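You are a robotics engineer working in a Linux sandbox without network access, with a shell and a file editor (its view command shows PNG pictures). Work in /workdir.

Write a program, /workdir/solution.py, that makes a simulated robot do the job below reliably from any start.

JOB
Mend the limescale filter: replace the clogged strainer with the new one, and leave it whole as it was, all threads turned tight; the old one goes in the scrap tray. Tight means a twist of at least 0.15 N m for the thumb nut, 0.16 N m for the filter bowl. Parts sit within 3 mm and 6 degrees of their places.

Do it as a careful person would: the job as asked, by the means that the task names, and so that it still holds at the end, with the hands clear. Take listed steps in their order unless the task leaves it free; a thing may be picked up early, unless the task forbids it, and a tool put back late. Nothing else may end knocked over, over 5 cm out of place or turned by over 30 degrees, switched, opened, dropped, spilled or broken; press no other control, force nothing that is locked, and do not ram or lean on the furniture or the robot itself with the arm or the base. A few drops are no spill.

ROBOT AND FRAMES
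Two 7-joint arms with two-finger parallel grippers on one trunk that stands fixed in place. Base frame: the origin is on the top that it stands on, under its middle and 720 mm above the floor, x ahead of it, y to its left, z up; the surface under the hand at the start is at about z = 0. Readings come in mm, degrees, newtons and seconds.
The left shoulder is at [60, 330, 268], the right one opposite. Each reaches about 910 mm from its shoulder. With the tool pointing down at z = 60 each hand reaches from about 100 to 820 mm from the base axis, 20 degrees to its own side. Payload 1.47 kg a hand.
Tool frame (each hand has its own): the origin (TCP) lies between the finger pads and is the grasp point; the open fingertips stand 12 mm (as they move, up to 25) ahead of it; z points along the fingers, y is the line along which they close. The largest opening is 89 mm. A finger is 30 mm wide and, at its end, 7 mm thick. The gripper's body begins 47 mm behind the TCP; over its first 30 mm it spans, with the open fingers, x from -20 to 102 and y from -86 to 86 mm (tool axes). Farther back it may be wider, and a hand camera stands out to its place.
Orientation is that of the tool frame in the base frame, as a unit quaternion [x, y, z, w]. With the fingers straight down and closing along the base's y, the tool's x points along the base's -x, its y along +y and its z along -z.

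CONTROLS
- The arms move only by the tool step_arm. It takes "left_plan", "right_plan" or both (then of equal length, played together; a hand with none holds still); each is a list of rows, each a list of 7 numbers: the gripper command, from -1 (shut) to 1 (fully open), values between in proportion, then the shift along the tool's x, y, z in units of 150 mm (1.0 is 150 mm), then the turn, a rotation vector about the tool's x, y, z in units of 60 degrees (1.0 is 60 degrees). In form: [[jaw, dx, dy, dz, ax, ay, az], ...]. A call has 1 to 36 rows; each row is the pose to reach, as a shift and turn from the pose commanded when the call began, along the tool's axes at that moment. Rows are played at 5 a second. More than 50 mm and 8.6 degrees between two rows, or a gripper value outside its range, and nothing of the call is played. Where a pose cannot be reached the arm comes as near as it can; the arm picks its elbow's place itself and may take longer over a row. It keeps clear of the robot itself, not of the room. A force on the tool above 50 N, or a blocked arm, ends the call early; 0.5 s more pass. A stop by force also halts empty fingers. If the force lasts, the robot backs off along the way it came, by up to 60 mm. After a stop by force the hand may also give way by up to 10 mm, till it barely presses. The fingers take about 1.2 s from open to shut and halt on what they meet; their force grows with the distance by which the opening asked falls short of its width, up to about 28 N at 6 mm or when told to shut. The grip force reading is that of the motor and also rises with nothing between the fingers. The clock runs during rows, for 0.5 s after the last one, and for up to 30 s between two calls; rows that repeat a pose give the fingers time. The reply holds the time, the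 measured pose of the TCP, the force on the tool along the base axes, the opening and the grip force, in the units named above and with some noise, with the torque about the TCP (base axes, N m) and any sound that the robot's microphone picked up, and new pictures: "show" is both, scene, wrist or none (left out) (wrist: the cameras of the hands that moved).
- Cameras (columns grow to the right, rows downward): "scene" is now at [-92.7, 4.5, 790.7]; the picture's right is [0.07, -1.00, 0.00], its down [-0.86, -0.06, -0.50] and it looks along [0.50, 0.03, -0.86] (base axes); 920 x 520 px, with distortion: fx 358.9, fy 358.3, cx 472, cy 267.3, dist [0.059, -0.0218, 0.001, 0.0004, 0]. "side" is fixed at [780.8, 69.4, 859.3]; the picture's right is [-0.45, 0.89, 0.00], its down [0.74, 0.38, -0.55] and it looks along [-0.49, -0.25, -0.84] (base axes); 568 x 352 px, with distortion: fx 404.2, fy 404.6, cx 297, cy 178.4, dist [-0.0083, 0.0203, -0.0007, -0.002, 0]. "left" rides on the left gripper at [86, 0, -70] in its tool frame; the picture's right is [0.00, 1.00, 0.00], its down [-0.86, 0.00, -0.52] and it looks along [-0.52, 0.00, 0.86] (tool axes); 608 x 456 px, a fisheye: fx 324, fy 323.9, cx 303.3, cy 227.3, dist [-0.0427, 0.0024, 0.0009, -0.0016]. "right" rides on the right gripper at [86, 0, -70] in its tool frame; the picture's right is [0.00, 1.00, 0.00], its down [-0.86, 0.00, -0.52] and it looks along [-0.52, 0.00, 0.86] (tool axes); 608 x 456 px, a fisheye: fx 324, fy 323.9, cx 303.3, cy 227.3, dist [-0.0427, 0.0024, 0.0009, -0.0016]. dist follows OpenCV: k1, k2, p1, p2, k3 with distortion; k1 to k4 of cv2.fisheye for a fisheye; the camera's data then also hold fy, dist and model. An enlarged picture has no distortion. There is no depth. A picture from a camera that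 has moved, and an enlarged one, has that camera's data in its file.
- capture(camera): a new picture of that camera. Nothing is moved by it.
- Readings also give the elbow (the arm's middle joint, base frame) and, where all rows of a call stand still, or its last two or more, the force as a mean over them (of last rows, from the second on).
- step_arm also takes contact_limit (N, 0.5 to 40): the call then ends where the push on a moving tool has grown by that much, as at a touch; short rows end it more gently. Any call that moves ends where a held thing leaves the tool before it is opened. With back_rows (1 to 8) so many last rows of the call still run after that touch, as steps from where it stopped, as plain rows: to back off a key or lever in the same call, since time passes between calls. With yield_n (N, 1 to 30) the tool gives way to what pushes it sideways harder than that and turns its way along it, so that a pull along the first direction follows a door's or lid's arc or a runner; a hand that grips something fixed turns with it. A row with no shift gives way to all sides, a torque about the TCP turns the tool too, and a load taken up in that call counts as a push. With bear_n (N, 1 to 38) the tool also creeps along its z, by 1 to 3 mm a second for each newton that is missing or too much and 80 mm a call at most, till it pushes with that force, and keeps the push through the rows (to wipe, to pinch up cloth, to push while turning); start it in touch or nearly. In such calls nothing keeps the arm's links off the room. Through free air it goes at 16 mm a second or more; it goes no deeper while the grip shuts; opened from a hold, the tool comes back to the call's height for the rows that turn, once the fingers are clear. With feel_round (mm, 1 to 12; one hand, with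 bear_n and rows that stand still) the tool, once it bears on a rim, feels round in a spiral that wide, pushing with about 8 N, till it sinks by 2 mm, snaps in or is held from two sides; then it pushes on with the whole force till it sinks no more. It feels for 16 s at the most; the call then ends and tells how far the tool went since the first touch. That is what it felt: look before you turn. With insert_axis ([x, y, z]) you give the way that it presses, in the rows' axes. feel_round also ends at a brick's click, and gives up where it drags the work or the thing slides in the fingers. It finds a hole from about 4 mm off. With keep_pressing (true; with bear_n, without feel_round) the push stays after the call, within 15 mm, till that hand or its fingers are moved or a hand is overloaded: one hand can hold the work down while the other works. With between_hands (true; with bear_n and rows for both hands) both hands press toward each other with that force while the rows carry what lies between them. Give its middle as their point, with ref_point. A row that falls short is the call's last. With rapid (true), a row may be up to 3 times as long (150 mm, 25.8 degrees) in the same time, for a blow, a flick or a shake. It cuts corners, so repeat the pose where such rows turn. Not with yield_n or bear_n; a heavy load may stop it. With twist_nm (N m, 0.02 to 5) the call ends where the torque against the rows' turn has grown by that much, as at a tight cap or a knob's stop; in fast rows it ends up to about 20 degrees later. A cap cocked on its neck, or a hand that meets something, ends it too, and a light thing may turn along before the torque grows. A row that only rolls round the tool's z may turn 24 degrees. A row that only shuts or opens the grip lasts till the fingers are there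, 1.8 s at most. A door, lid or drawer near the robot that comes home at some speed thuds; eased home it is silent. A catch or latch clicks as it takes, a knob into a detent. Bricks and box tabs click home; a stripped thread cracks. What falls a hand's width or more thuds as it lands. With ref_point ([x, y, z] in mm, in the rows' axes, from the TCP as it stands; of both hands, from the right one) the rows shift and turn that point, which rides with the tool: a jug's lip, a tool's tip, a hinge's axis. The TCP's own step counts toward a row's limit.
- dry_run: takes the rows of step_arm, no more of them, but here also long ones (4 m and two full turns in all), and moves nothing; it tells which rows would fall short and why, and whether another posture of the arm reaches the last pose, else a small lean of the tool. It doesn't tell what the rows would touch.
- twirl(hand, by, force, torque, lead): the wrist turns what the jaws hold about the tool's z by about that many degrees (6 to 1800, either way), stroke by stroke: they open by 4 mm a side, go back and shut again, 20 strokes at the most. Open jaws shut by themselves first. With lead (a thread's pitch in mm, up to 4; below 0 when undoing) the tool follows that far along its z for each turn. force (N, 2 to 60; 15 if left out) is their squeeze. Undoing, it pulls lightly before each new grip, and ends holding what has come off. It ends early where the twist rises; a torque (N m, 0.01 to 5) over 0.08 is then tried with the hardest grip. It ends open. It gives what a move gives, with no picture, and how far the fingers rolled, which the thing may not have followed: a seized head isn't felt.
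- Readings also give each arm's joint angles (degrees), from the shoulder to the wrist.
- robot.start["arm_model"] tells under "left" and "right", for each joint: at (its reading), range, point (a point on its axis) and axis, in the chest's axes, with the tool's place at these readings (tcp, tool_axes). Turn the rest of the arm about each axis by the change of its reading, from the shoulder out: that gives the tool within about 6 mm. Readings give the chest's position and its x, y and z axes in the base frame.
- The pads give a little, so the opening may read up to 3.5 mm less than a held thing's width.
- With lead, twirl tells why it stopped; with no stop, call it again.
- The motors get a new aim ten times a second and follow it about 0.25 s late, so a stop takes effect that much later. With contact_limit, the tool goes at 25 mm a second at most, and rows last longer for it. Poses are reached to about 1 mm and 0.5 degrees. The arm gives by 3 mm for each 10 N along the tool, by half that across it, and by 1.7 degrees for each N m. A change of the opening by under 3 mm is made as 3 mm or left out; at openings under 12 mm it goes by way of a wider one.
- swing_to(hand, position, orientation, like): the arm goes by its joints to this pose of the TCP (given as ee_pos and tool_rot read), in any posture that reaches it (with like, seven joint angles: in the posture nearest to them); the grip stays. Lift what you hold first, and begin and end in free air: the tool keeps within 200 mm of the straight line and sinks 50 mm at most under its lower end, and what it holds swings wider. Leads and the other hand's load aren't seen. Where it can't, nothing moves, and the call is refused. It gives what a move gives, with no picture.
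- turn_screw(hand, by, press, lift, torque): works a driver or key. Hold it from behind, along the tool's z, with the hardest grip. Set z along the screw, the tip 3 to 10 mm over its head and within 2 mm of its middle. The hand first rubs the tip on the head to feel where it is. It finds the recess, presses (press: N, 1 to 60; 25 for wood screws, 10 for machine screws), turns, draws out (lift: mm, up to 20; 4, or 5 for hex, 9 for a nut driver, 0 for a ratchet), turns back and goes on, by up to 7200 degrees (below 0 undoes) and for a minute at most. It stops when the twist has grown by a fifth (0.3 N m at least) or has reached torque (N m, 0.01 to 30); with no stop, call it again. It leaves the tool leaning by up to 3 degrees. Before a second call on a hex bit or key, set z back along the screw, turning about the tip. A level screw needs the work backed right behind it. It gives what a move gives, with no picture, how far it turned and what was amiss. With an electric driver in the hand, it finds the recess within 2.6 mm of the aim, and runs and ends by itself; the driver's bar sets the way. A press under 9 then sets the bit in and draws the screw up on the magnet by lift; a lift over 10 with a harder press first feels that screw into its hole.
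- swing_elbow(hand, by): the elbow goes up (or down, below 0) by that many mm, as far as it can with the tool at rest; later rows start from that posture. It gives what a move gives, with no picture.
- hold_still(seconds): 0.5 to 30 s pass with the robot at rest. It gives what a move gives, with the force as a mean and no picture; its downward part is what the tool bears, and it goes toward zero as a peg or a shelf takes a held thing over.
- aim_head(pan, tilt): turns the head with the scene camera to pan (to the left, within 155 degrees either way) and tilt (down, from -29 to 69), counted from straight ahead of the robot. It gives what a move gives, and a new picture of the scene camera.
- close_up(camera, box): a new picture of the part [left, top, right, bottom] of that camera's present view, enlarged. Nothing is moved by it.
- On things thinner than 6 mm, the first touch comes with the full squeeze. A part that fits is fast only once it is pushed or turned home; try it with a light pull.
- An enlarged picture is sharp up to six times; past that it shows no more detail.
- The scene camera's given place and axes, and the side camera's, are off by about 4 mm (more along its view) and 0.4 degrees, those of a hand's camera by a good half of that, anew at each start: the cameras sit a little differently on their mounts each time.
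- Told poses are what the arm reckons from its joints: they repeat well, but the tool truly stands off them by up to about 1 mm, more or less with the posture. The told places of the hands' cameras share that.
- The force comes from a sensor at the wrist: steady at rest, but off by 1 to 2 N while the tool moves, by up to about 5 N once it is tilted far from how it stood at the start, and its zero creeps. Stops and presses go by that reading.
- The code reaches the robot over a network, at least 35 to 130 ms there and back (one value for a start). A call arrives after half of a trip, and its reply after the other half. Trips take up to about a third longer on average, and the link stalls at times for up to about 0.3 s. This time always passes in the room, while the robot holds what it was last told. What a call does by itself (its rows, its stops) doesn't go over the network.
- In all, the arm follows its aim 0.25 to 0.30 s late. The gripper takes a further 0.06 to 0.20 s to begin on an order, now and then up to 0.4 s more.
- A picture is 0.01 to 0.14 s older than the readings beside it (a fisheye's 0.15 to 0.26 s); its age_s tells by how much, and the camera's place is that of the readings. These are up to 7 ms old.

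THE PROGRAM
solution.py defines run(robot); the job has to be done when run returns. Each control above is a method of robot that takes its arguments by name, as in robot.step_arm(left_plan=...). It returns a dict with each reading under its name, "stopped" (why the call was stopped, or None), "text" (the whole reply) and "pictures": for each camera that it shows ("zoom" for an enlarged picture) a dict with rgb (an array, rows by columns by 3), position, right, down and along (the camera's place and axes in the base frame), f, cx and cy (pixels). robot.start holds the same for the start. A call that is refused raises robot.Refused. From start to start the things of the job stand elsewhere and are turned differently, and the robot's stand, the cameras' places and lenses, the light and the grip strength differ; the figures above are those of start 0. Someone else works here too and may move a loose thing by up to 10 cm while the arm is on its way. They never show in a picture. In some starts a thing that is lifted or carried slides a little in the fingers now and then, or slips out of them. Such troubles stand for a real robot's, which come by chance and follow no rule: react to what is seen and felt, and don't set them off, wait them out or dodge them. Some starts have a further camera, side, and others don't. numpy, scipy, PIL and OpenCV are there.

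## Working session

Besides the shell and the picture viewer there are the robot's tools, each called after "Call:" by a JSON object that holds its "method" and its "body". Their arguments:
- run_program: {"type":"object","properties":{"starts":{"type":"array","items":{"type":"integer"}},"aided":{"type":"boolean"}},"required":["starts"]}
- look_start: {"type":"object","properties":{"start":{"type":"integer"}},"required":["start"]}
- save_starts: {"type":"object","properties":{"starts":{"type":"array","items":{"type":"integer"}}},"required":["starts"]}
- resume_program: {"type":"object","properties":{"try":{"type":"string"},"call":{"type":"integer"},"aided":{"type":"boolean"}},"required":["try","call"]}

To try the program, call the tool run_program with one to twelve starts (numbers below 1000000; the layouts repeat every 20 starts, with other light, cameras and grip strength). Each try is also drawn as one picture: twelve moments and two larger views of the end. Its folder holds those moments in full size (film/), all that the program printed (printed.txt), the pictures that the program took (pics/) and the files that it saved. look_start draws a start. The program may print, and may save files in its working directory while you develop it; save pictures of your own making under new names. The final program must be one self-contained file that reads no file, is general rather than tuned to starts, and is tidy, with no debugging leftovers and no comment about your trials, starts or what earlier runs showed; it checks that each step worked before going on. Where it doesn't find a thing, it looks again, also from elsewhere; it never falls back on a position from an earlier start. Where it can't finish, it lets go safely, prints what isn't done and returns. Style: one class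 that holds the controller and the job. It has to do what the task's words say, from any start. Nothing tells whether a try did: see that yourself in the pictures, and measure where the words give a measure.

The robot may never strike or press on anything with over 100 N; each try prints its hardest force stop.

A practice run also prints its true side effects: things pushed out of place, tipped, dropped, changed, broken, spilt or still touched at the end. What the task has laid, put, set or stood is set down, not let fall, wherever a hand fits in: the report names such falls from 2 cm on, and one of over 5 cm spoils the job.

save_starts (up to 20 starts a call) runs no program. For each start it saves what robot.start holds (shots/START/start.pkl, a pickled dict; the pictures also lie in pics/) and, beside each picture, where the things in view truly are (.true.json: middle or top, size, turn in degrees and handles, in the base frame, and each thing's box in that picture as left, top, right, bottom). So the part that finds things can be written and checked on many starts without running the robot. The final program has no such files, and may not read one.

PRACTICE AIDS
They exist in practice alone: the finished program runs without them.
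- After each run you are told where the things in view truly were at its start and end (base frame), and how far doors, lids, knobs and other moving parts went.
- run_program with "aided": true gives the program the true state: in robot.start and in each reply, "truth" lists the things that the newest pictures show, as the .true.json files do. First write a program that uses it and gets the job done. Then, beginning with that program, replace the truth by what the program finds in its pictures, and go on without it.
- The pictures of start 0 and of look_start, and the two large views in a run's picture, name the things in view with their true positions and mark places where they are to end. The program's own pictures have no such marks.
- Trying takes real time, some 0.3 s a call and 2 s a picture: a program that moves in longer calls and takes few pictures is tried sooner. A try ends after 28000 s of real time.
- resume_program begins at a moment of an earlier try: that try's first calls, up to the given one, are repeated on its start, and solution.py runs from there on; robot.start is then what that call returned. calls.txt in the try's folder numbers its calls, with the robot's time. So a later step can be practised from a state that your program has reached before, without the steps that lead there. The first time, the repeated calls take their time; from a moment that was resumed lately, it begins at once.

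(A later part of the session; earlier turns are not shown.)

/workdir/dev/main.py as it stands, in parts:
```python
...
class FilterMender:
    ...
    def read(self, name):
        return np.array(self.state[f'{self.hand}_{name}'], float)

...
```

```bash
cd /workdir && cp dev/main.py solution.py && wc -l solution.py && cmp dev/main.py dev/main_v10.py && python -c "import ast;ast.parse(open('solution.py').read())" && sed -n 1,400p solution.py
```

```text
1129 solution.py
"""Mend the limescale filter: swap its clogged strainer for the new one and close it up tight.

Lengths are in mm and angles in degrees. A hand pose is [x, y, z, yaw, lean]: yaw is the
direction of the tool's x (the camera's side), lean its tilt about the line the fingers close on.
"""
from contextlib import suppress
from types import SimpleNamespace

import cv2
import numpy as np
from scipy.optimize import differential_evolution, least_squares
from scipy.spatial.transform import Rotation

SIDES = {'left': 1, 'right': -1}
FLIP = np.diag([1.0, -1.0, -1.0])
REACH = (235.0, 700.0)      # from the shoulder, with the fingers straight down
ROLL = 150.0                # the wrist's roll, either way from its middle
GIVE = 0.3                  # of the arm along the tool, for each newton
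ROD_TOP = 120.0
LOWEST_ON_ROD = 74.8        # TCP height at which the palm just clears the rod
TRAVEL_Z = 190.0
PARK_Z = 430.0
TUCKED = [125, 33, -170, 113, 0, 100, 0]    # the left arm with its shoulder housing turned away
TRAY_FLOOR = 5.0
PLATE, PIPES = (65, 50, 7), (58, 10, 23)    # of the filter head: half length, half width, height
CELL = 5.0                  # of the map of the table
MAP_MIDDLE, MAP_HALF = np.array([350.0, 0.0]), 650.0
EDGE_BINS = 12
TRIES = 10

# How a thing looks from afar: rows of (colour class, height, inner radius, outer radius).
FILTER_LOOK = (('pale', 142, 0, 14), ('edge', 142, 15, 21), ('other', 98, 0, 24),
               ('black', 5, 38, 50), ('wood', 0, 86, 94), ('wood', 0, 94, 102))
HEAD_LOOK = (('warm', 26, 26, 32), ('other', 5, 38, 50), ('wood', 0, 86, 94), ('wood', 0, 94, 102))
SCRAP_LOOK = (('red', 22, 0, 60), ('red', 22, 52, 62), ('wood', 10, 90, 102))
SPARES_LOOK = (('hole', 27, 0, 4), ('white', 27, 9, 19), ('plain', 27, 12, 17),
               ('pale', 14, 30, 55), ('plain', 10, 30, 44), ('wood', 8, 70, 80),
               ('wood', 8, 80, 90))


class FilterMender:
    """The controller of the robot and the job it does. A step that fails raises RuntimeError."""

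    def __init__(self, robot):
        self.robot = robot
        self.state = dict(robot.start)
        self.hand = 'right'
        self.aim = self.command = None      # the wanted pose; (position, axes) last commanded
        self.opening = 89.0
        self.lens = None                    # the hand camera in the tool's frame, as told
        self.mount = np.zeros(6)            # its true shift and turn from there
        self.scale = 1.0                    # how much larger than told its lens shows things
        self.axis = self.scrap = self.spares = None
        self.head_yaw = 0
        self.cells = self.grid(MAP_MIDDLE, MAP_HALF, CELL)
        self.bare = self.grid([250, 0], 200, 10).reshape(-1, 3)
        self.margin = self.cells[..., 2]    # of each cell from the edge of the open table
        self.tried_spots, self.failed_poses = [], []
        self.held = None
        self.bowl = self.part('filter bowl', 'pale', 18.1, 116.3, 26, 10, pitch=2.0, turns=3)
        self.nut = self.part('thumb nut', 'green', 14.55, 12, 108, 10.5, pitch=1.25, turns=6)
        self.softener = self.part('softener cartridge', 'blue', 21.5, 22, 86, 16)
        self.carbon = self.part('carbon cartridge', 'black', 21.5, 22, 64, 16)
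        self.spacer = self.part('spacer disc', 'yellow', 22.25, 8, 56, 6.5)
        self.old = self.part('clogged strainer', 'warm', 21.5, 22, 34, 14)
        self.new = self.part('new strainer', 'white', 21.5, 22, 34, 10)
        self.parts = [self.bowl, self.nut, self.softener, self.carbon, self.spacer,
                      self.old, self.new]

    # ------------------------------------------------------------------ shapes

    def part(self, name, colour, radius, height, seat, depth, pitch=0.0, turns=0):
        """Describe a part: seat is the height of its foot in the filter, depth how far the
        fingertips reach below its top.

        Outline and look show it from above, profile and side_look as it lies on its side. Place
        is where it stands loose, last where to look if it goes astray; offset (of its top, in the
        tool's frame) and tilt tell how it sits in the fingers, twist how hard it was tightened.
        """
        look = [(colour, height, 8, radius - 2), ('hole', height, 0, 5),
                ('edge', height, radius - 2, radius + 1), ('lit', height, radius + 8, radius + 14)]
        look += [('plain', height, 12, 17)] if colour in ('warm', 'white') else []
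        side_look = [(colour, radius, 0, 12), ('other', radius, 0, 12), ('wood', radius, 34, 42)]
        girth, drums = radius, [(radius, 0, height)]
        if height > 100:
            outline = [self.lobes(radius - 1, 0), self.lobes(radius, -1, 108)]
            look = [(colour, height, 0, 16), ('edge', height, 16, 19), ('other', 80, 0, 26),
                    ('other', 8, 0, 28), ('wood', 0, 38, 48)]
            side_look = [('cool', 30, 0, 24), ('cool', 30, 24, 44)]
            girth, drums = 30.0, [(29.5, 0, 10), (28.5, 10, 96), (radius, 102, height)]
        elif pitch:
            outline = [self.lobes(radius - 0.6, 0), self.lobes(radius, -0.6, 108),
                       self.ring(4.7, 0, count=16)]
        else:
            outline = [self.ring(radius - 0.6, 0), self.ring(radius, -0.6, 125, 32),
                       self.ring(6.15, 0, count=20), self.ring(-5.55, -0.6, 120, 12)]
        profile = [piece - [0, 0, height / 2] for r, low, high in drums for piece in (
            self.flanks(r, low, high), self.ring(r, low, 70, 10), self.ring(r, high, 70, 10))]
        return SimpleNamespace(
            name=name, colour=colour, radius=radius, height=height, seat=seat, depth=depth,
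            pitch=pitch, turns=turns, girth=girth, outline=np.concatenate(outline), look=look,
            profile=np.concatenate(profile), side_look=side_look,
            place=None, last=None, offset=None, tilt=0.0, twist=0.0)

    @staticmethod
    def ring(radius, z, reach=180, count=48):
        """Short pieces of a level circle, within reach degrees of the side facing the camera."""
        angle = np.radians((np.arange(count)[:, None] + 0.5) * 2 * reach / count - reach + [-1, 1])
        return np.stack([radius * np.cos(angle), radius * np.sin(angle), z + 0 * angle], -1)

    @staticmethod
    def lobes(radius, z, reach=180):
        """Short pieces of the outline of a ten-lobed grip: each flute's floor and rising side."""
        angle = np.radians(np.arange(-reach, reach, 36)[:, None] + np.linspace(0, 18, 5))
        radius = radius * np.array([0.92, 0.917, 0.92, 0.957, 1])
        line = np.stack([radius * np.cos(angle), radius * np.sin(angle), z + 0 * angle], -1)
        return np.stack([line[:, :-1], line[:, 1:]], 2).reshape(-1, 2, 3)

    @staticmethod
    def flanks(radius, low, high, count=6):
        """Short pieces of the two sides of an upright cylinder."""
        z = np.linspace(low, high, count + 1)
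        return np.array([[[0, side * radius, z[i]], [0, side * radius, z[i + 1]]]
                         for i in range(count) for side in (1, -1)])

    @staticmethod
    def grid(middle, half, step):
        ticks = np.arange(-half, half + step / 2, step)
        x, y = np.meshgrid(middle[0] + ticks, middle[1] + ticks, indexing='ij')
        return np.dstack([x, y, 0 * x])

    @staticmethod
    def apart(a, b):
        """Level distance between points."""
        return np.linalg.norm(np.asarray(a)[..., :2] - np.asarray(b)[..., :2], axis=-1)

    @staticmethod
    def attitude(yaw, lean=0.0):
        return Rotation.from_euler('ZY', [yaw, -lean], degrees=True).as_matrix() @ FLIP

    @staticmethod
    def fingertip(gap):
        """How far the fingertips stand ahead of the TCP: they swing on 55 mm links."""
        return np.sqrt(55 ** 2 - (gap / 2 - 9.035) ** 2) - 30.04

    # ------------------------------------------------------------------ moving

    def call(self, control, **arguments):
        reply = getattr(self.robot, control)(**arguments)
        self.state.update(reply)
        return reply

    def read(self, name):
        return np.array(self.state[f'{self.hand}_{name}'], float)

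    def tool_axes(self):
        return Rotation.from_quat(self.read('tool_rot')).as_matrix()

    def shoulder(self, hand):
        point = self.robot.start['arm_model'][hand]['point'][1]
        return self.state['chest position'] + point @ np.array(self.state['chest axes'])

    def bearing(self, point):
        """The yaw at which the wrist is in the middle of its roll over this point."""
        x, y = np.asarray(point)[:2] - self.shoulder(self.hand)[:2]
        return np.degrees(np.arctan2(y, x))

    def roll(self, pose):
        return pose[3] - self.bearing(pose)

    def idle_hand(self):
        return 'left' if self.hand == 'right' else 'right'

    def measured_pose(self):
        position, axes = self.read('ee_pos'), self.tool_axes()
        wrist = self.bearing(position) + self.read('joint angles')[6] * SIDES[self.hand]
        yaw = np.degrees(np.arctan2(axes[0, 1], -axes[1, 1]))
        lean = np.degrees(np.arctan2(axes[2, 0], -axes[2, 2]))
        return np.array([*position, wrist + (yaw - wrist + 180) % 360 - 180, lean])

    def use(self, hand):
        self.hand = hand
        self.aim = self.measured_pose()
        self.command = (self.read('ee_pos'), self.tool_axes())

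    def path(self, goals, step, turn, roll):
        """The poses, a row apart, that lead through the goals (None keeps a value)."""
        path = [self.aim]
        for goal in goals:
            start, end = path[-1], path[-1].copy()
            for index, value in enumerate(goal):
                end[index] = end[index] if value is None else value
            shift, angle = np.linalg.norm((end - start)[:3]), np.linalg.norm((end - start)[3:])
            only_rolls = shift < 2 and max(abs(start[4]), abs(end[4])) < 0.01
            rows = max(shift / step, angle / (roll if only_rolls else min(roll, turn)), 1)
            path += list(np.linspace(start, end, int(np.ceil(rows)) + 1)[1:])
        return path[1:]

    def plan(self, poses):
        """The poses as rows, counted from the pose that the arm was last told."""
        origin, axes = self.command
        rows, last = [], np.zeros(3)
        for pose in poses:
            turn = Rotation.from_matrix(axes.T @ self.attitude(*pose[3:])).as_rotvec(degrees=True)
            if np.linalg.norm(turn - last) > 180:
                turn -= 360 * turn / np.linalg.norm(turn)
            last = turn
            shift = (pose[:3] - origin) @ axes
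            rows.append(np.r_[self.opening / 44.5 - 1, shift / 150, turn / 60].tolist())
        return {f'{self.hand}_plan': rows}

    def reaches(self, *goals):
        reply = self.robot.dry_run(**self.plan(self.path(goals, 100, 40, 40)))
        return 'fall short' not in reply['text']

    def go(self, *goals, step=40.0, roll=23.5, rest=0, **options):
        """Move through the goals; return why the move stopped, if it did."""
        poses = self.path(goals, step, 8.0, roll)
        poses += poses[-1:] * rest
        for first in range(0, len(poses), 36):
            stopped = self.play(poses[first:first + 36], options)
            if stopped:
                return stopped
        if rest:
            self.trim()
        return None

    def play(self, poses, options):
        """Play the poses in one call, and keep track of what the arm was last told."""
        stopped = self.call('step_arm', **self.plan(poses), **options)['stopped']
        measured, aim = self.measured_pose(), poses[-1].copy()
        if stopped:
            line = np.linspace([self.aim, *poses[:-1]], poses, 100).reshape(-1, 5)
            aim = line[np.linalg.norm(line - measured, axis=1).argmin()]
        if 'bear_n' in options:
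            aim[2] = measured[2]
        miss = np.abs(measured - aim).max()
        give = [0, 0, 0 if stopped else GIVE * options.get('bear_n', 0)]
        self.aim, self.command = aim, (aim[:3] - give, self.attitude(*aim[3:]))
        if miss > 4:
            self.use(self.hand)
        if self.held and not self.grips(self.held):
            raise RuntimeError(f'the {self.held.name} slipped out of the fingers')
        if not options if stopped else miss > 12:
            raise RuntimeError(stopped or 'the arm fell short of its pose')
        return stopped

    def trim(self):
        """At rest in free air, let the readings correct the reckoned command by half."""
        origin, axes = self.command
        error = Rotation.from_matrix(axes.T @ self.tool_axes()).as_rotvec()
        self.command = ((origin + self.read('ee_pos')) / 2,
                        axes @ Rotation.from_rotvec(error / 2).as_matrix())

    def to_height(self, z, **options):
        return self.go([None, None, z], **options)

    def above(self, pose, z):
        """The pose raised to this height at least, and drawn in as far as the arm needs for it."""
        if pose[2] >= z:
            return list(pose)
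        shoulder = self.shoulder(self.hand)
        share = min(1, (REACH[1] + 15 - (z - 20) ** 2 / 1100) / self.apart(pose, shoulder))
        return [*(shoulder + share * (pose[:3] - shoulder))[:2], z, *pose[3:]]

    def rise(self, z):
        """Draw the hand up to this height at least, and set it upright once it is clear."""
        clear = self.above(self.aim, TRAVEL_Z)
        self.go(clear, [*clear[:4], 0], self.above(clear, z)[:3], step=20)

    def set_jaws(self, opening):
        self.opening = opening
        self.go([])

    def grips(self, part):
        return abs(self.read('finger_gap') - (2 * part.radius - 0.8)) < 3

    def safe_height(self):
        """The height at which the hand, and all that hangs from it, clears the work."""
        hanging = self.held.offset[2] + self.held.height if self.held else 0
        return max(TRAVEL_Z, ROD_TOP + 14 + hanging)

    def route(self, pose):
        """Rise to a safe height, cross over, and come down.

        The wrist does a long roll at the end of the crossing that is farther from the idle arm.
        """
        up, over = ([*self.above(end, self.safe_height())[:4], 0] for end in (self.aim, pose))
        roll = self.roll(over) - self.roll(up)
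        if abs(roll) < 70:
            return [up[:3], [*over[:4], pose[4]], pose]
        idle = self.shoulder(self.idle_hand())
        if self.apart(up, idle) > self.apart(over, idle):
            return [up[:3], up, [*up[:3], up[3] + roll], [*over[:4], pose[4]], pose]
        return [up[:3], [*over[:3], over[3] - roll, 0], over, [*over[:4], pose[4]], pose]

    def travel(self, pose, rest=1):
        """Go to the pose by a safe route; feel the way down, and out to the table's far edges."""
        clear = self.safe_height() - 20
        low = pose[2] < clear
        outlying = self.margin_at(pose) < min(130, self.apart(pose, self.axis) / 2 - 25)
        stopped = self.go(*self.route(self.above(pose, clear)), rest=0 if low else rest,
                          **({'contact_limit': 10} if outlying else {}))
        if stopped or low and self.go(pose, step=5, rest=rest, contact_limit=6):
            raise RuntimeError('something is in the way of the hand')

    def roll_limit(self, way):
        """The farthest yaw that the wrist can roll to here: way 1 undoes a thread, -1 tightens."""
        yaws = np.linspace(self.bearing(self.aim) + way * ROLL, self.aim[3], 10)
        return next((yaw for yaw in yaws if self.reaches([None, None, None, yaw])), self.aim[3])

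    def park(self, hand, swing, posture=None):
        """Put an empty hand up beside its shoulder, out of the head camera's view."""
        self.use(hand)
        shoulder, yaw = self.shoulder(hand), swing * SIDES[hand]
        if self.aim[2] < PARK_Z - 20:
            span = min(self.apart(self.aim, shoulder), 540)
            self.go([*(shoulder + self.attitude(self.bearing(self.aim))[:, 0] * span)[:2], PARK_Z])
        position = [*(shoulder + self.attitude(yaw)[:, 0] * 280)[:2].tolist(), PARK_Z]
        try:
            self.call('swing_to', hand=hand, position=position,
                      orientation=Rotation.from_matrix(self.attitude(yaw)).as_quat().tolist(),
                      like=posture or [-swing, -30, 0, 110, 0, 100, 0])
        except self.robot.Refused:
            self.travel([*position, yaw, 0])

    # ------------------------------------------------------------------ pictures

    @staticmethod
    def project(picture, points):
        axes = np.array([picture['right'], picture['down'], picture['along']])
        seen = (np.asarray(points, float) - picture['position']) @ axes.T
        xy = seen[..., :2] / np.maximum(seen[..., 2:], 1.0)
        k = picture.get('dist')
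        if k is not None:
            r = np.linalg.norm(xy, axis=-1, keepdims=True) + 1e-9
            if picture.get('model') == 'fisheye':
                xy = xy * np.arctan(r) / r * np.polyval([*k[::-1], 1], np.arctan(r) ** 2)
            else:
                xy = xy * np.polyval([k[4], k[1], k[0], 1], np.minimum(r * r, 2.5))
        return xy * [picture['f'], picture.get('fy', picture['f'])] + [picture['cx'], picture['cy']]

    def sample(self, picture, image, points):
        """The image's values where the points appear; zero outside of it."""
        column, row = np.moveaxis(np.rint(self.project(picture, points)).astype(int), -1, 0)
        inside = (column >= 0) & (column < image.shape[1]) & (row >= 0) & (row < image.shape[0])
        return image[row * inside, column * inside] * inside

    @staticmethod
    def remount(picture, axes, mount):
        """The picture with its camera shifted and turned on the tool whose axes are given."""
        turn = axes @ Rotation.from_rotvec(mount[3:6], degrees=True).as_matrix() @ axes.T
        moved = {key: turn @ picture[key] for key in ('right', 'down', 'along')}
        return {**picture, **moved, 'position': picture['position'] + axes @ mount[:3]}

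    def wide_view(self):
        picture = self.call('capture', camera=self.hand)['pictures'][self.hand]
        axes = self.tool_axes()
        self.lens = {**picture, **{key: picture[key] @ axes for key in ('right', 'down', 'along')},
                     'position': (picture['position'] - self.read('ee_pos')) @ axes}
        return self.remount(picture, axes, self.mount)

    def close_view(self, point, half):
        """An enlarged picture of what lies within half of the point."""
        axes = self.tool_axes()
        point = (point - self.read('ee_pos')) @ axes
        half = self.lens['f'] * half / np.linalg.norm(point - self.lens['position'])
        size = np.array(self.lens['rgb'].shape[1::-1])
        half = min(half, size.min() / 2)
        middle = np.clip(self.project(self.lens, point), half, size - half)
        box = np.r_[middle - half, middle + half].astype(int).tolist()
        picture = self.call('close_up', camera=self.hand, box=box)['pictures']['zoom']
        return self.remount(picture, axes, self.mount)

    def colours(self, picture):
        """Masks of the colour classes, judged against the table's wood in the same picture."""
        if 'colours' in picture:
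            return picture['colours']
        logs = np.log(cv2.GaussianBlur(picture['rgb'].astype(np.float32), (0, 0), 0.8) + 8)
        red, light, blue = np.moveaxis(logs, -1, 0)
        hue = np.degrees(np.arctan2(light - blue, red - light))
        chroma = np.hypot(light - blue, red - light)
        table = np.array([self.sample(picture, image, self.bare) for image in (hue, chroma, light)])
        table = table[:, (np.abs(table[0] - 60) < 30) & (table[1] > 0.25) & (table[2] > 4)]
        wood = np.median(table, axis=1) if table.size else (60, 0.55, 5)
        off, rich, bright = hue - wood[0], chroma / wood[1], light - wood[2]
        woody = ((np.abs(off + 2) < 14) & (bright > -1.5) & (rich < 1.7)
                 & (rich > 0.74 - np.clip(bright, 0, 0.16)))
        steps = cv2.morphologyEx(logs, cv2.MORPH_GRADIENT, np.ones((3, 3))).max(-1)
        pits = cv2.morphologyEx(light, cv2.MORPH_BLACKHAT, np.ones((31, 31)))
        black = (bright < -0.35) & ~woody & (rich < 0.9)
        picture['colours'] = dict(
            wood=woody, other=~woody, black=black, lit=~black,
            edge=steps > 0.1, plain=steps < 0.2, hole=pits > 0.35,
            red=(np.abs(hue) < 25) & (chroma > 0.45),
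            yellow=(off > 9) & (off < 50) & (rich > 1.05),
            green=(np.abs(hue - 145) < 45) & (chroma > 0.12) & ~black,
            blue=(hue < -90) & (chroma > 0.2),
            warm=(np.abs(off - 5) < 30) & (rich > 0.5) & (bright > -1.2),
            cool=((red - light < wood[1] * np.cos(np.radians(wood[0])) - 0.21)
```

```bash
cd /workdir && sed -n 400,780p solution.py
```

```text
            cool=((red - light < wood[1] * np.cos(np.radians(wood[0])) - 0.21)
                  & (rich < 0.62) & (bright > -0.6)),
            pale=(rich < 0.62) & (bright > -0.5),
            white=(rich < 0.55) & (bright > -0.6))
        return picture['colours']

    def locate(self, picture, look, middle, half, step=2.0, taken=()):
        """The places within half of the middle that best match a look, as (score, place)."""
        grid = self.grid(middle, half, step) + [0, 0, middle[2]]
        score = self.margin_at(grid) > -50
        for post in (self.state['chest position'], *map(self.shoulder, SIDES)):
            score &= self.apart(grid, post) > 100
        for place in taken:
            score &= self.apart(grid, place) > 33
        for colour, z, inner, outer in look:
            view = self.sample(picture, self.colours(picture)[colour], grid + [0, 0, z])
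            radius = self.apart(self.grid([0, 0], step * np.ceil(outer / step), step), [0, 0])
            kernel = ((radius >= inner) & (radius <= outer)).astype(np.float32)
            share = cv2.filter2D(view.astype(np.float32), -1, kernel / kernel.sum())
            score = score * share
        found = []
        for _ in range(5):
            best = np.unravel_index(score.argmax(), score.shape)
            found.append((score[best], grid[best]))
            score = score * (self.apart(grid, grid[best]) > 30)
        return found

    @staticmethod
    def edge_gaps(picture):
        """For each direction, every pixel's distance from the nearest edge running that way."""
        if 'gaps' not in picture:
            smooth = cv2.GaussianBlur(picture['rgb'].astype(np.float32) * 8, (0, 0), 1.3)
            dx, dy = cv2.Sobel(smooth, -1, 1, 0), cv2.Sobel(smooth, -1, 0, 1)
            strongest = np.hypot(dx, dy).argmax(2)[..., None]
            dx, dy = (np.take_along_axis(d, strongest, 2)[..., 0] for d in (dx, dy))
            grain = float(np.median(np.hypot(dx, dy)))
            edges = cv2.Canny(dx.astype(np.int16), dy.astype(np.int16), 1.8 * grain, 3.5 * grain,
                              L2gradient=True) > 0
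            normal = np.arctan2(dy, dx)
            picture['gaps'] = np.array([cv2.distanceTransform(
                (~edges | (np.abs(np.cos(normal - way)) > 0.33)).astype(np.uint8), cv2.DIST_L2, 5)
                for way in np.arange(EDGE_BINS) * np.pi / EDGE_BINS])
        return picture['gaps']

    def fit(self, picture, outline, origin, shift, tilt=(0, 0), spin=0, size=0, frame=None):
        """Lay an outline on the picture's edges, searching the given spans round the origin.

        Spans are along and about the frame's axes (x to the camera and z up, if none is given).
        The result's match is the share of the outline that lies on an edge.
        """
        origin = np.asarray(origin, float)
        sight = picture['position'] - origin
        if frame is None:
            frame = Rotation.from_euler('z', np.arctan2(sight[1], sight[0])).as_matrix()
        gaps = self.edge_gaps(picture)

        def misses(trials):
            turns = frame @ Rotation.from_euler('XYZ', trials[:, 3:6], degrees=True).as_matrix()
            turns = turns * (self.scale + trials[:, 6, None, None])
            points = outline.reshape(-1, 3) @ turns.transpose(0, 2, 1)
            pixels = self.project(picture, points + (origin + trials[:, :3] @ frame.T)[:, None])
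            column, row = np.rint((pixels[:, ::2] + pixels[:, 1::2]) / 2).astype(int).T
            across, down = (pixels[:, 1::2] - pixels[:, ::2]).T
            way = np.rint(np.arctan2(down, across) * EDGE_BINS / np.pi).astype(int) % EDGE_BINS
            inside = (column >= 0) & (column < gaps.shape[2]) & (row >= 0) & (row < gaps.shape[1])
            gap = np.where(inside, gaps[way, row * inside, column * inside], 99)
            return np.minimum(gap, 99) * np.linalg.norm(sight) / picture['f']

        def cost(trials):
            square = misses(trials.T * spans) ** 2
            return -(1 / (1 + square / 0.06) + 1 / (1 + square / 1.5)).mean(0)

        spans = np.array([*shift, *tilt, spin, size], float)
        result = differential_evolution(
            cost, [(-1, 1)] * 7, init=np.random.default_rng(0).uniform(-1, 1, (150, 7)),
            maxiter=70, tol=2e-3, recombination=0.9, vectorized=True, updating='deferred',
            polish=False, seed=0)
        best = spans * result.x
        up = frame @ Rotation.from_euler('XY', best[3:5], degrees=True).apply([0, 0, 1])
        return SimpleNamespace(
            point=origin + frame @ best[:3], tilt=best[3:5], up=up, size=self.scale + best[6],
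            cost=result.fun, match=(misses(best[None]) < 0.35).mean())

    def fit_part(self, picture, part, top, shift, **spans):
        """Find the part's top face near the given point; None if it isn't there."""
        found = self.fit(picture, part.outline, top, shift, spin=20 * bool(part.pitch), **spans)
        return found if found.match > 0.45 else None

    def fit_loose(self, picture, part, top, shift, enough):
        """Find the top face of a loose part: level, or else leaning on something."""
        level = self.fit_part(picture, part, top, shift)
        if part is self.bowl:
            return level if level and level.match > 0.65 else None
        if level and level.match > enough:
            return level
        leaning = self.fit_part(picture, part, top + [0, 0, 2], shift, tilt=(25, 25))
        return leaning if leaning and leaning.match > (level.match if level else 0.5) else level

    def has_colour(self, picture, part, top):
        """Whether the top face or, if that glares, the wall has the part's colour and no other."""
        face = top + self.ring(part.radius * 0.7, 0)[:, 0]
        wall = top + self.ring(part.radius, -part.height / 2 if part.height < 30 else -5)[:, 0]
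        wall = wall[np.argsort(self.apart(wall, picture['position']))[:16]]

        def shows(colour, points):
            return self.sample(picture, self.colours(picture)[colour], points).mean() > 0.3

        rivals = (('blue', face), ('blue', wall), ('black', face), ('yellow', face))
        return ((shows(part.colour, face) or shows(part.colour, wall))
                and not any(shows(*rival) for rival in rivals if rival[0] != part.colour))

    # ------------------------------------------------------------------ the table

    def survey(self):
        """Find the filter and both trays, map the open table and choose the arm to work with."""
        looks = dict(axis=FILTER_LOOK, scrap=SCRAP_LOOK, spares=SPARES_LOOK)
        wood = np.zeros(self.cells.shape[:2], bool)
        for swing, pan in ((45, 0), (85, 25), (70, -25)):
            for hand in SIDES:
                self.park(hand, swing)
            pictures = [self.call('aim_head', pan=pan, tilt=62)['pictures']['scene']]
            wood |= self.sample(pictures[0], self.colours(pictures[0])['wood'], self.cells)
            if pan and 'side' in self.robot.start['pictures']:
                pictures.append(self.call('capture', camera='side')['pictures']['side'])
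            for name, look in list(looks.items()):
                score, place = max((self.locate(picture, look, [*MAP_MIDDLE, 0], 480, 3.0)[0]
                                    for picture in pictures), key=lambda found: found[0])
                if score > 0.3:
                    setattr(self, name, place)
                    del looks[name]
            if not looks:
                self.map_table(wood, pictures[0]['position'])
                self.choose_arm()
                self.new.place = self.new.last = self.spares + [0, 0, TRAY_FLOOR]
                return
        raise RuntimeError('the filter and both trays are not all in sight')

    def choose_arm(self):
        """Work with the arm that keeps farther from the ends of its reach; tuck the other away."""
        spans = {hand: self.apart([self.axis, self.scrap, self.spares], self.shoulder(hand))
                 for hand in SIDES}
        strain = {hand: max(np.maximum(REACH[0] - span, span - REACH[1]) + [60, 0, 0])
                  for hand, span in spans.items()}
        hand = min(strain, key=strain.get)
        if hand == 'right' and min(spans['left']) < 280:
            self.park('left', 45, TUCKED)
        self.use(hand)

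    def map_table(self, wood, eye):
        """Measure each cell's distance from the edge of the open table, negative beyond it."""
        self.bare = self.cells[wood & (self.apart(self.cells, self.axis) < 400)]
        behind = self.axis + (self.axis - eye) * 150 / (eye[2] - 150)
        for middle, radius in ((self.axis, 90), (self.scrap, 98), (self.spares, 88),
                               ((self.axis + behind) / 2, 48), (behind, 36)):
            wood = wood | (self.apart(self.cells, middle) < radius)
        table = cv2.morphologyEx(wood.astype(np.uint8), cv2.MORPH_CLOSE, np.ones((3, 3)))
        table = cv2.morphologyEx(table, cv2.MORPH_OPEN,
                                 cv2.getStructuringElement(cv2.MORPH_ELLIPSE, (23, 23)))
        self.margin = CELL * (cv2.distanceTransform(table, cv2.DIST_L2, 5)
                              - cv2.distanceTransform(1 - table, cv2.DIST_L2, 5))

    def margin_at(self, points):
        cell = np.rint((np.asarray(points)[..., :2] - self.cells[0, 0, :2]) / CELL).astype(int)
        return self.margin[tuple(np.moveaxis(np.clip(cell, 0, len(self.margin) - 1), -1, 0))]

    def loose_parts(self, but):
        return [part for part in self.parts if part.place is not None and part is not but]

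    def free_spot(self, part):
        """The nearest place to the filter with room for the hand, there and on the way."""
        tall = part is self.bowl
        span = self.apart(self.cells, self.shoulder(self.hand))
        keep_off = [(self.axis, 175 if tall else 130), (self.state['chest position'], 190),
                    (self.scrap, 160 if tall else 127), (self.spares, 160 if tall else 122)]
        keep_off += [(self.shoulder(self.idle_hand()), 270)]
        keep_off += [(spot, 60) for spot in self.tried_spots]
        keep_off += [(other.place, 150 if tall or other is self.bowl else 80)
                     for other in self.loose_parts(part)]
        margin = self.margin_at(np.linspace(self.axis, self.cells, 9)[4:]).min(0)
        room = np.min([self.apart(self.cells, point) - distance for point, distance in keep_off]
                      + [margin - 80, span - REACH[0] - 30, REACH[1] - 30 - span], axis=0)
        merit = 20 * np.minimum(room, 0) - self.apart(self.cells, self.axis)
        self.tried_spots.append(self.cells[np.unravel_index(merit.argmax(), merit.shape)])
        return self.tried_spots[-1].copy()

    def crowding(self, pose, part, point):
        """By how much the hand, open round the part at this point, lacks room."""
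        jaw = part.radius + 7
        boxes = (((-15, 15), (jaw, jaw + 8), (22, 22)), ((-15, 15), (jaw, jaw + 22), (-10, -10)),
                 ((-15, 15), (jaw, 86), (-40, -40)), ((-20, 20), (0, 86), (-47, -77)),
                 ((20, 102), (0, 45), (-47, -77)), ((-50, 115), (0, 50), (-90, -200)),
                 ((-65, 65), (0, 65), (-220, -320)))
        hull = np.concatenate([np.stack(np.meshgrid(*(np.linspace(*span, 4) for span in box)), -1)
                               .reshape(-1, 3) for box in boxes])
        hull = pose[:3] + np.r_[hull, hull * [1, -1, 1]] @ self.attitude(*pose[3:]).T
        things = [(other.place, other.girth, other.height) for other in self.loose_parts(part)]
        if self.apart(point, self.axis) > 30:
            things += [(self.axis, 33, 30), (self.axis, 23, ROD_TOP)]
        things += [(self.state['chest position'], 40, 200), (self.shoulder(self.hand), 70, 300),
                   (self.shoulder(self.idle_hand()), 100, 600)]
        room = [np.maximum(self.apart(hull, middle) - radius, hull[:, 2] - height)
                for middle, radius, height in things]
        room += [np.maximum(np.abs(self.apart(hull, tray) - 59) - 11, hull[:, 2] - rim)
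                 for tray, rim in ((self.scrap, 26), (self.spares, 16))
                 if self.apart(point, tray) > 20]
        room += [(np.abs((hull - self.axis) @ self.attitude(self.head_yaw)) - box).max(1)
                 for box in (PLATE, PIPES)]
        room = np.min([*room, self.margin_at(hull) + hull[:, 2] / 2.2], axis=1)
        return (np.maximum(20 - room, 0) + 5 * np.clip(3 - room, 0, 6)).sum()

    def likeness_to_failures(self, pose):
        return sum(np.exp(-(self.apart(pose, failed) / 40) ** 2 - ((pose[4] - failed[4]) / 20) ** 2
                          - 4 * np.sin(np.radians(pose[3] - failed[3])) ** 2)
                   for failed in self.failed_poses)

    def pose_at(self, point, offset, part, leans=(0,), rolls=range(-135, 136, 15)):
        """The best hand pose in reach that brings a point of the tool's frame to this point."""
        options = []
        for lean in leans:
            for roll in rolls:
                yaw = self.bearing(point) + roll
                axes = self.attitude(yaw, lean)
                pose = np.array([*(point - axes @ offset), yaw, lean])
                span = self.apart(pose[:3] - 200 * axes[:, 2], self.shoulder(self.hand))
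                change = abs(roll - self.roll(self.aim))
                cost = (20 * max(REACH[0] - span, span - REACH[1], 0) + 20 * abs(lean)
                        + 4 * self.crowding(pose, part, point)
                        + 2000 * self.likeness_to_failures(pose)
                        + 30 * (change > 10) + 0.15 * change + 0.05 * abs(roll))
                options.append((cost, pose))
        for _, pose in sorted(options, key=lambda option: option[0])[:30]:
            if self.reaches(*self.route(pose)):
                return pose
        raise RuntimeError(f'the place for the {part.name} is out of reach')

    # ------------------------------------------------------------------ finding things

    def stand_over(self, place, z=TRAVEL_Z):
        self.travel(self.pose_at(np.array([*place[:2], z]), np.zeros(3), self.new), rest=2)

    def outlooks(self, place):
        """Wide pictures of the surroundings of a place: first from here, then from elsewhere."""
        yield self.wide_view()
        shoulder = self.shoulder(self.hand)
        for side, roll in ((0, -70), (0, 110), (130, 20), (-130, 20), (260, -110), (-260, 70)):
            spot = place + self.attitude(self.bearing(place))[:, 1] * side - shoulder
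            span = np.linalg.norm(spot[:2])
            spot = shoulder + spot * np.clip(span, REACH[0] + 60, REACH[1] - 80) / span
            pose = [*spot[:2], 340 if side else 270, self.bearing(spot) + roll, 0]
            self.rise(270)
            if self.reaches(*self.route(pose)):
                self.travel(pose, rest=2)
                yield self.wide_view()

    def relocate(self, look, place, name):
        """Find the filter or a tray anew, round the place where it last was."""
        for picture in self.outlooks(place):
            score, found = self.locate(picture, look, place, 200)[0]
            if score > 0.12:
                return found
        raise RuntimeError(f'the {name} is not in sight')

    def find_scrap_tray(self):
        self.stand_over(self.scrap)
        self.scrap = self.relocate(SCRAP_LOOK, self.scrap, 'scrap tray')
        return self.scrap

    def find_head_yaw(self):
        """How the head's oblong plate is turned: the way in which it covers the least wood."""
        picture = self.wide_view()
        plate = (self.grid([0, 0], 1, 0.05) - [0, 0, 1]) * PLATE
        return min(range(0, 180, 2), key=lambda yaw: self.sample(
            picture, self.colours(picture)['wood'], self.axis + plate @ self.attitude(yaw).T).sum())

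    def calibrate(self):
        """Find the filter's axis and how the hand camera truly sits, from views of the knob."""
        top = self.bowl.seat + self.bowl.height
        self.mount, self.scale = np.zeros(6), 1.0
        self.stand_over(self.axis, 230)
        self.axis = self.relocate(FILTER_LOOK, self.axis, 'filter')
        self.stand_over(self.axis, 230)
        yaws = np.linspace(self.roll_limit(-1), self.roll_limit(1), 11)[[1, 5, 9, 9, 5, 1]]
        views = []
        for z, yaw in zip([230] * 3 + [165] * 3, yaws):
            if z < 200 and not views:
                break
            self.go([None, None, z, yaw], step=20, rest=3)
            picture = self.close_view(self.axis + [0, 0, top], 38)
            knob = self.fit_part(picture, self.bowl, self.axis + [0, 0, top], (14, 14, 0), size=0.1)
            if knob and knob.match > 0.7:
                views.append((picture, self.tool_axes(), knob))
        if len(views) < 5:
            raise RuntimeError('the knob of the filter bowl is not in sight')

        def errors(guess):
            misses = [(self.project(self.remount(picture, axes, guess), [*guess[6:], top])
                       - self.project(picture, knob.point))
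                      * np.linalg.norm(knob.point - picture['position']) / picture['f'] / 0.15
                      for picture, axes, knob in views]
            return np.concatenate([*misses, guess[:3] / 3, guess[3:6] / 0.25])

        result = least_squares(errors, [*self.mount, *self.axis[:2]], loss='soft_l1', f_scale=2)
        if np.abs(result.fun).max() > 6:
            raise RuntimeError('the views of the knob disagree')
        self.mount, self.axis = result.x[:6], np.append(result.x[6:], 0)
        self.scale = np.mean([knob.size * (1 - self.mount[2] / (picture['position'][2] - top))
                              for picture, _, knob in views])
        self.head_yaw = self.find_head_yaw()

    def sight_axis(self):
        """Measure the filter's axis from above it, following the filter if it has been moved."""
        outline = np.concatenate([
            self.ring(32.7, 24.8, 130, 30), self.ring(31.5, 26, 130, 30),
            self.ring(25.5, 26, 70, 14), self.ring(24.9, 34, 100, 20),
            self.flanks(5, 88, 107), self.flanks(4, 110, 118, 4),
            self.ring(4, ROD_TOP - 1, 100, 10), self.ring(3, ROD_TOP, count=20)])
        for _ in range(3):
            picture = self.close_view(self.axis + [0, 0, 78], 58)
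            head = self.fit(picture, outline, self.axis, (12, 12, 0))
            if head.match > 0.35:
                self.axis = head.point
                return picture
            self.axis = self.relocate(HEAD_LOOK, self.axis, 'filter head')
            self.stand_over(self.axis, self.safe_height())
        raise RuntimeError('the filter head is not in sight')

    def find_in_filter(self, part):
        """Look into the filter; the middle of the part's top if it is there, else None."""
        home = part.seat + part.height
        self.stand_over(self.axis)
        if part is self.bowl:
            top = self.axis + [0, 0, home + 4]
            found = self.fit_part(self.close_view(top, 38), part, top, (10, 10, 8))
            if found and self.apart(found.point, self.axis) > 2:
                self.axis = found.point * [1, 1, 0]
            return found and self.axis + [0, 0, found.point[2]]
        picture = self.sight_axis()
        eye = picture['position']
        for rise in (0, 6) if part.pitch else (0, 12, (ROD_TOP - part.seat) / 2):
            found = self.fit_part(picture, part, self.axis + [0, 0, home + rise],
                                  (2, 1.5, rise + 4), tilt=(min(rise, 10),) * 2)
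            if found:
                slope = (found.point[2] - eye[2]) / self.apart(eye, found.point)
                z = eye[2] + slope * self.apart(eye, self.axis)
                if z > home - 4:
                    return self.axis + [0, 0, z]
        return None

    def search(self, part):
        """Find a part that has gone astray, stand it up if need be, and come to rest above it."""
        for middle in [self.axis] if part.last is None else [part.last, self.axis]:
            for count, picture in enumerate(self.outlooks(middle)):
                place = self.spot_standing(picture, part)
                if place is None and count > 1 and (lying := self.spot_lying(picture, part)):
                    place = self.stand_up(part, *lying)
                top = None if place is None else self.hover(part, place)
                if top is not None:
                    return top
        raise RuntimeError(f'the {part.name} is not in sight')

    def likely_places(self, picture, part, look, least):
        """The places in reach that have this look and aren't taken by something else."""
        taken = [self.axis] + [other.place for other in self.loose_parts(part)]
        found = self.locate(picture, look, self.aim[:3] * [1, 1, 0], 400, taken=taken)
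        return [place for score, place in found
                if score > least and self.apart(place, self.shoulder(self.hand)) < REACH[1] + 120]

    def spot_standing(self, picture, part):
        """The place of the part, if the wide picture shows it standing."""
        for place in self.likely_places(picture, part, part.look, 0.03):
            top = place + [0, 0, part.height + 3]
            close = self.close_view(top, 50)
            found = self.fit_loose(close, part, top, (20, 20, 4), 0.45)
            if found and self.has_colour(close, part, found.point):
                return found.point - [0, 0, part.height]
        return None

    def spot_lying(self, picture, part):
        """The part's middle and the yaw its top faces, if the wide picture shows it toppled."""
        fits, eye = [], picture['position']
        for place in self.likely_places(picture, part, part.side_look, 0.2):
```

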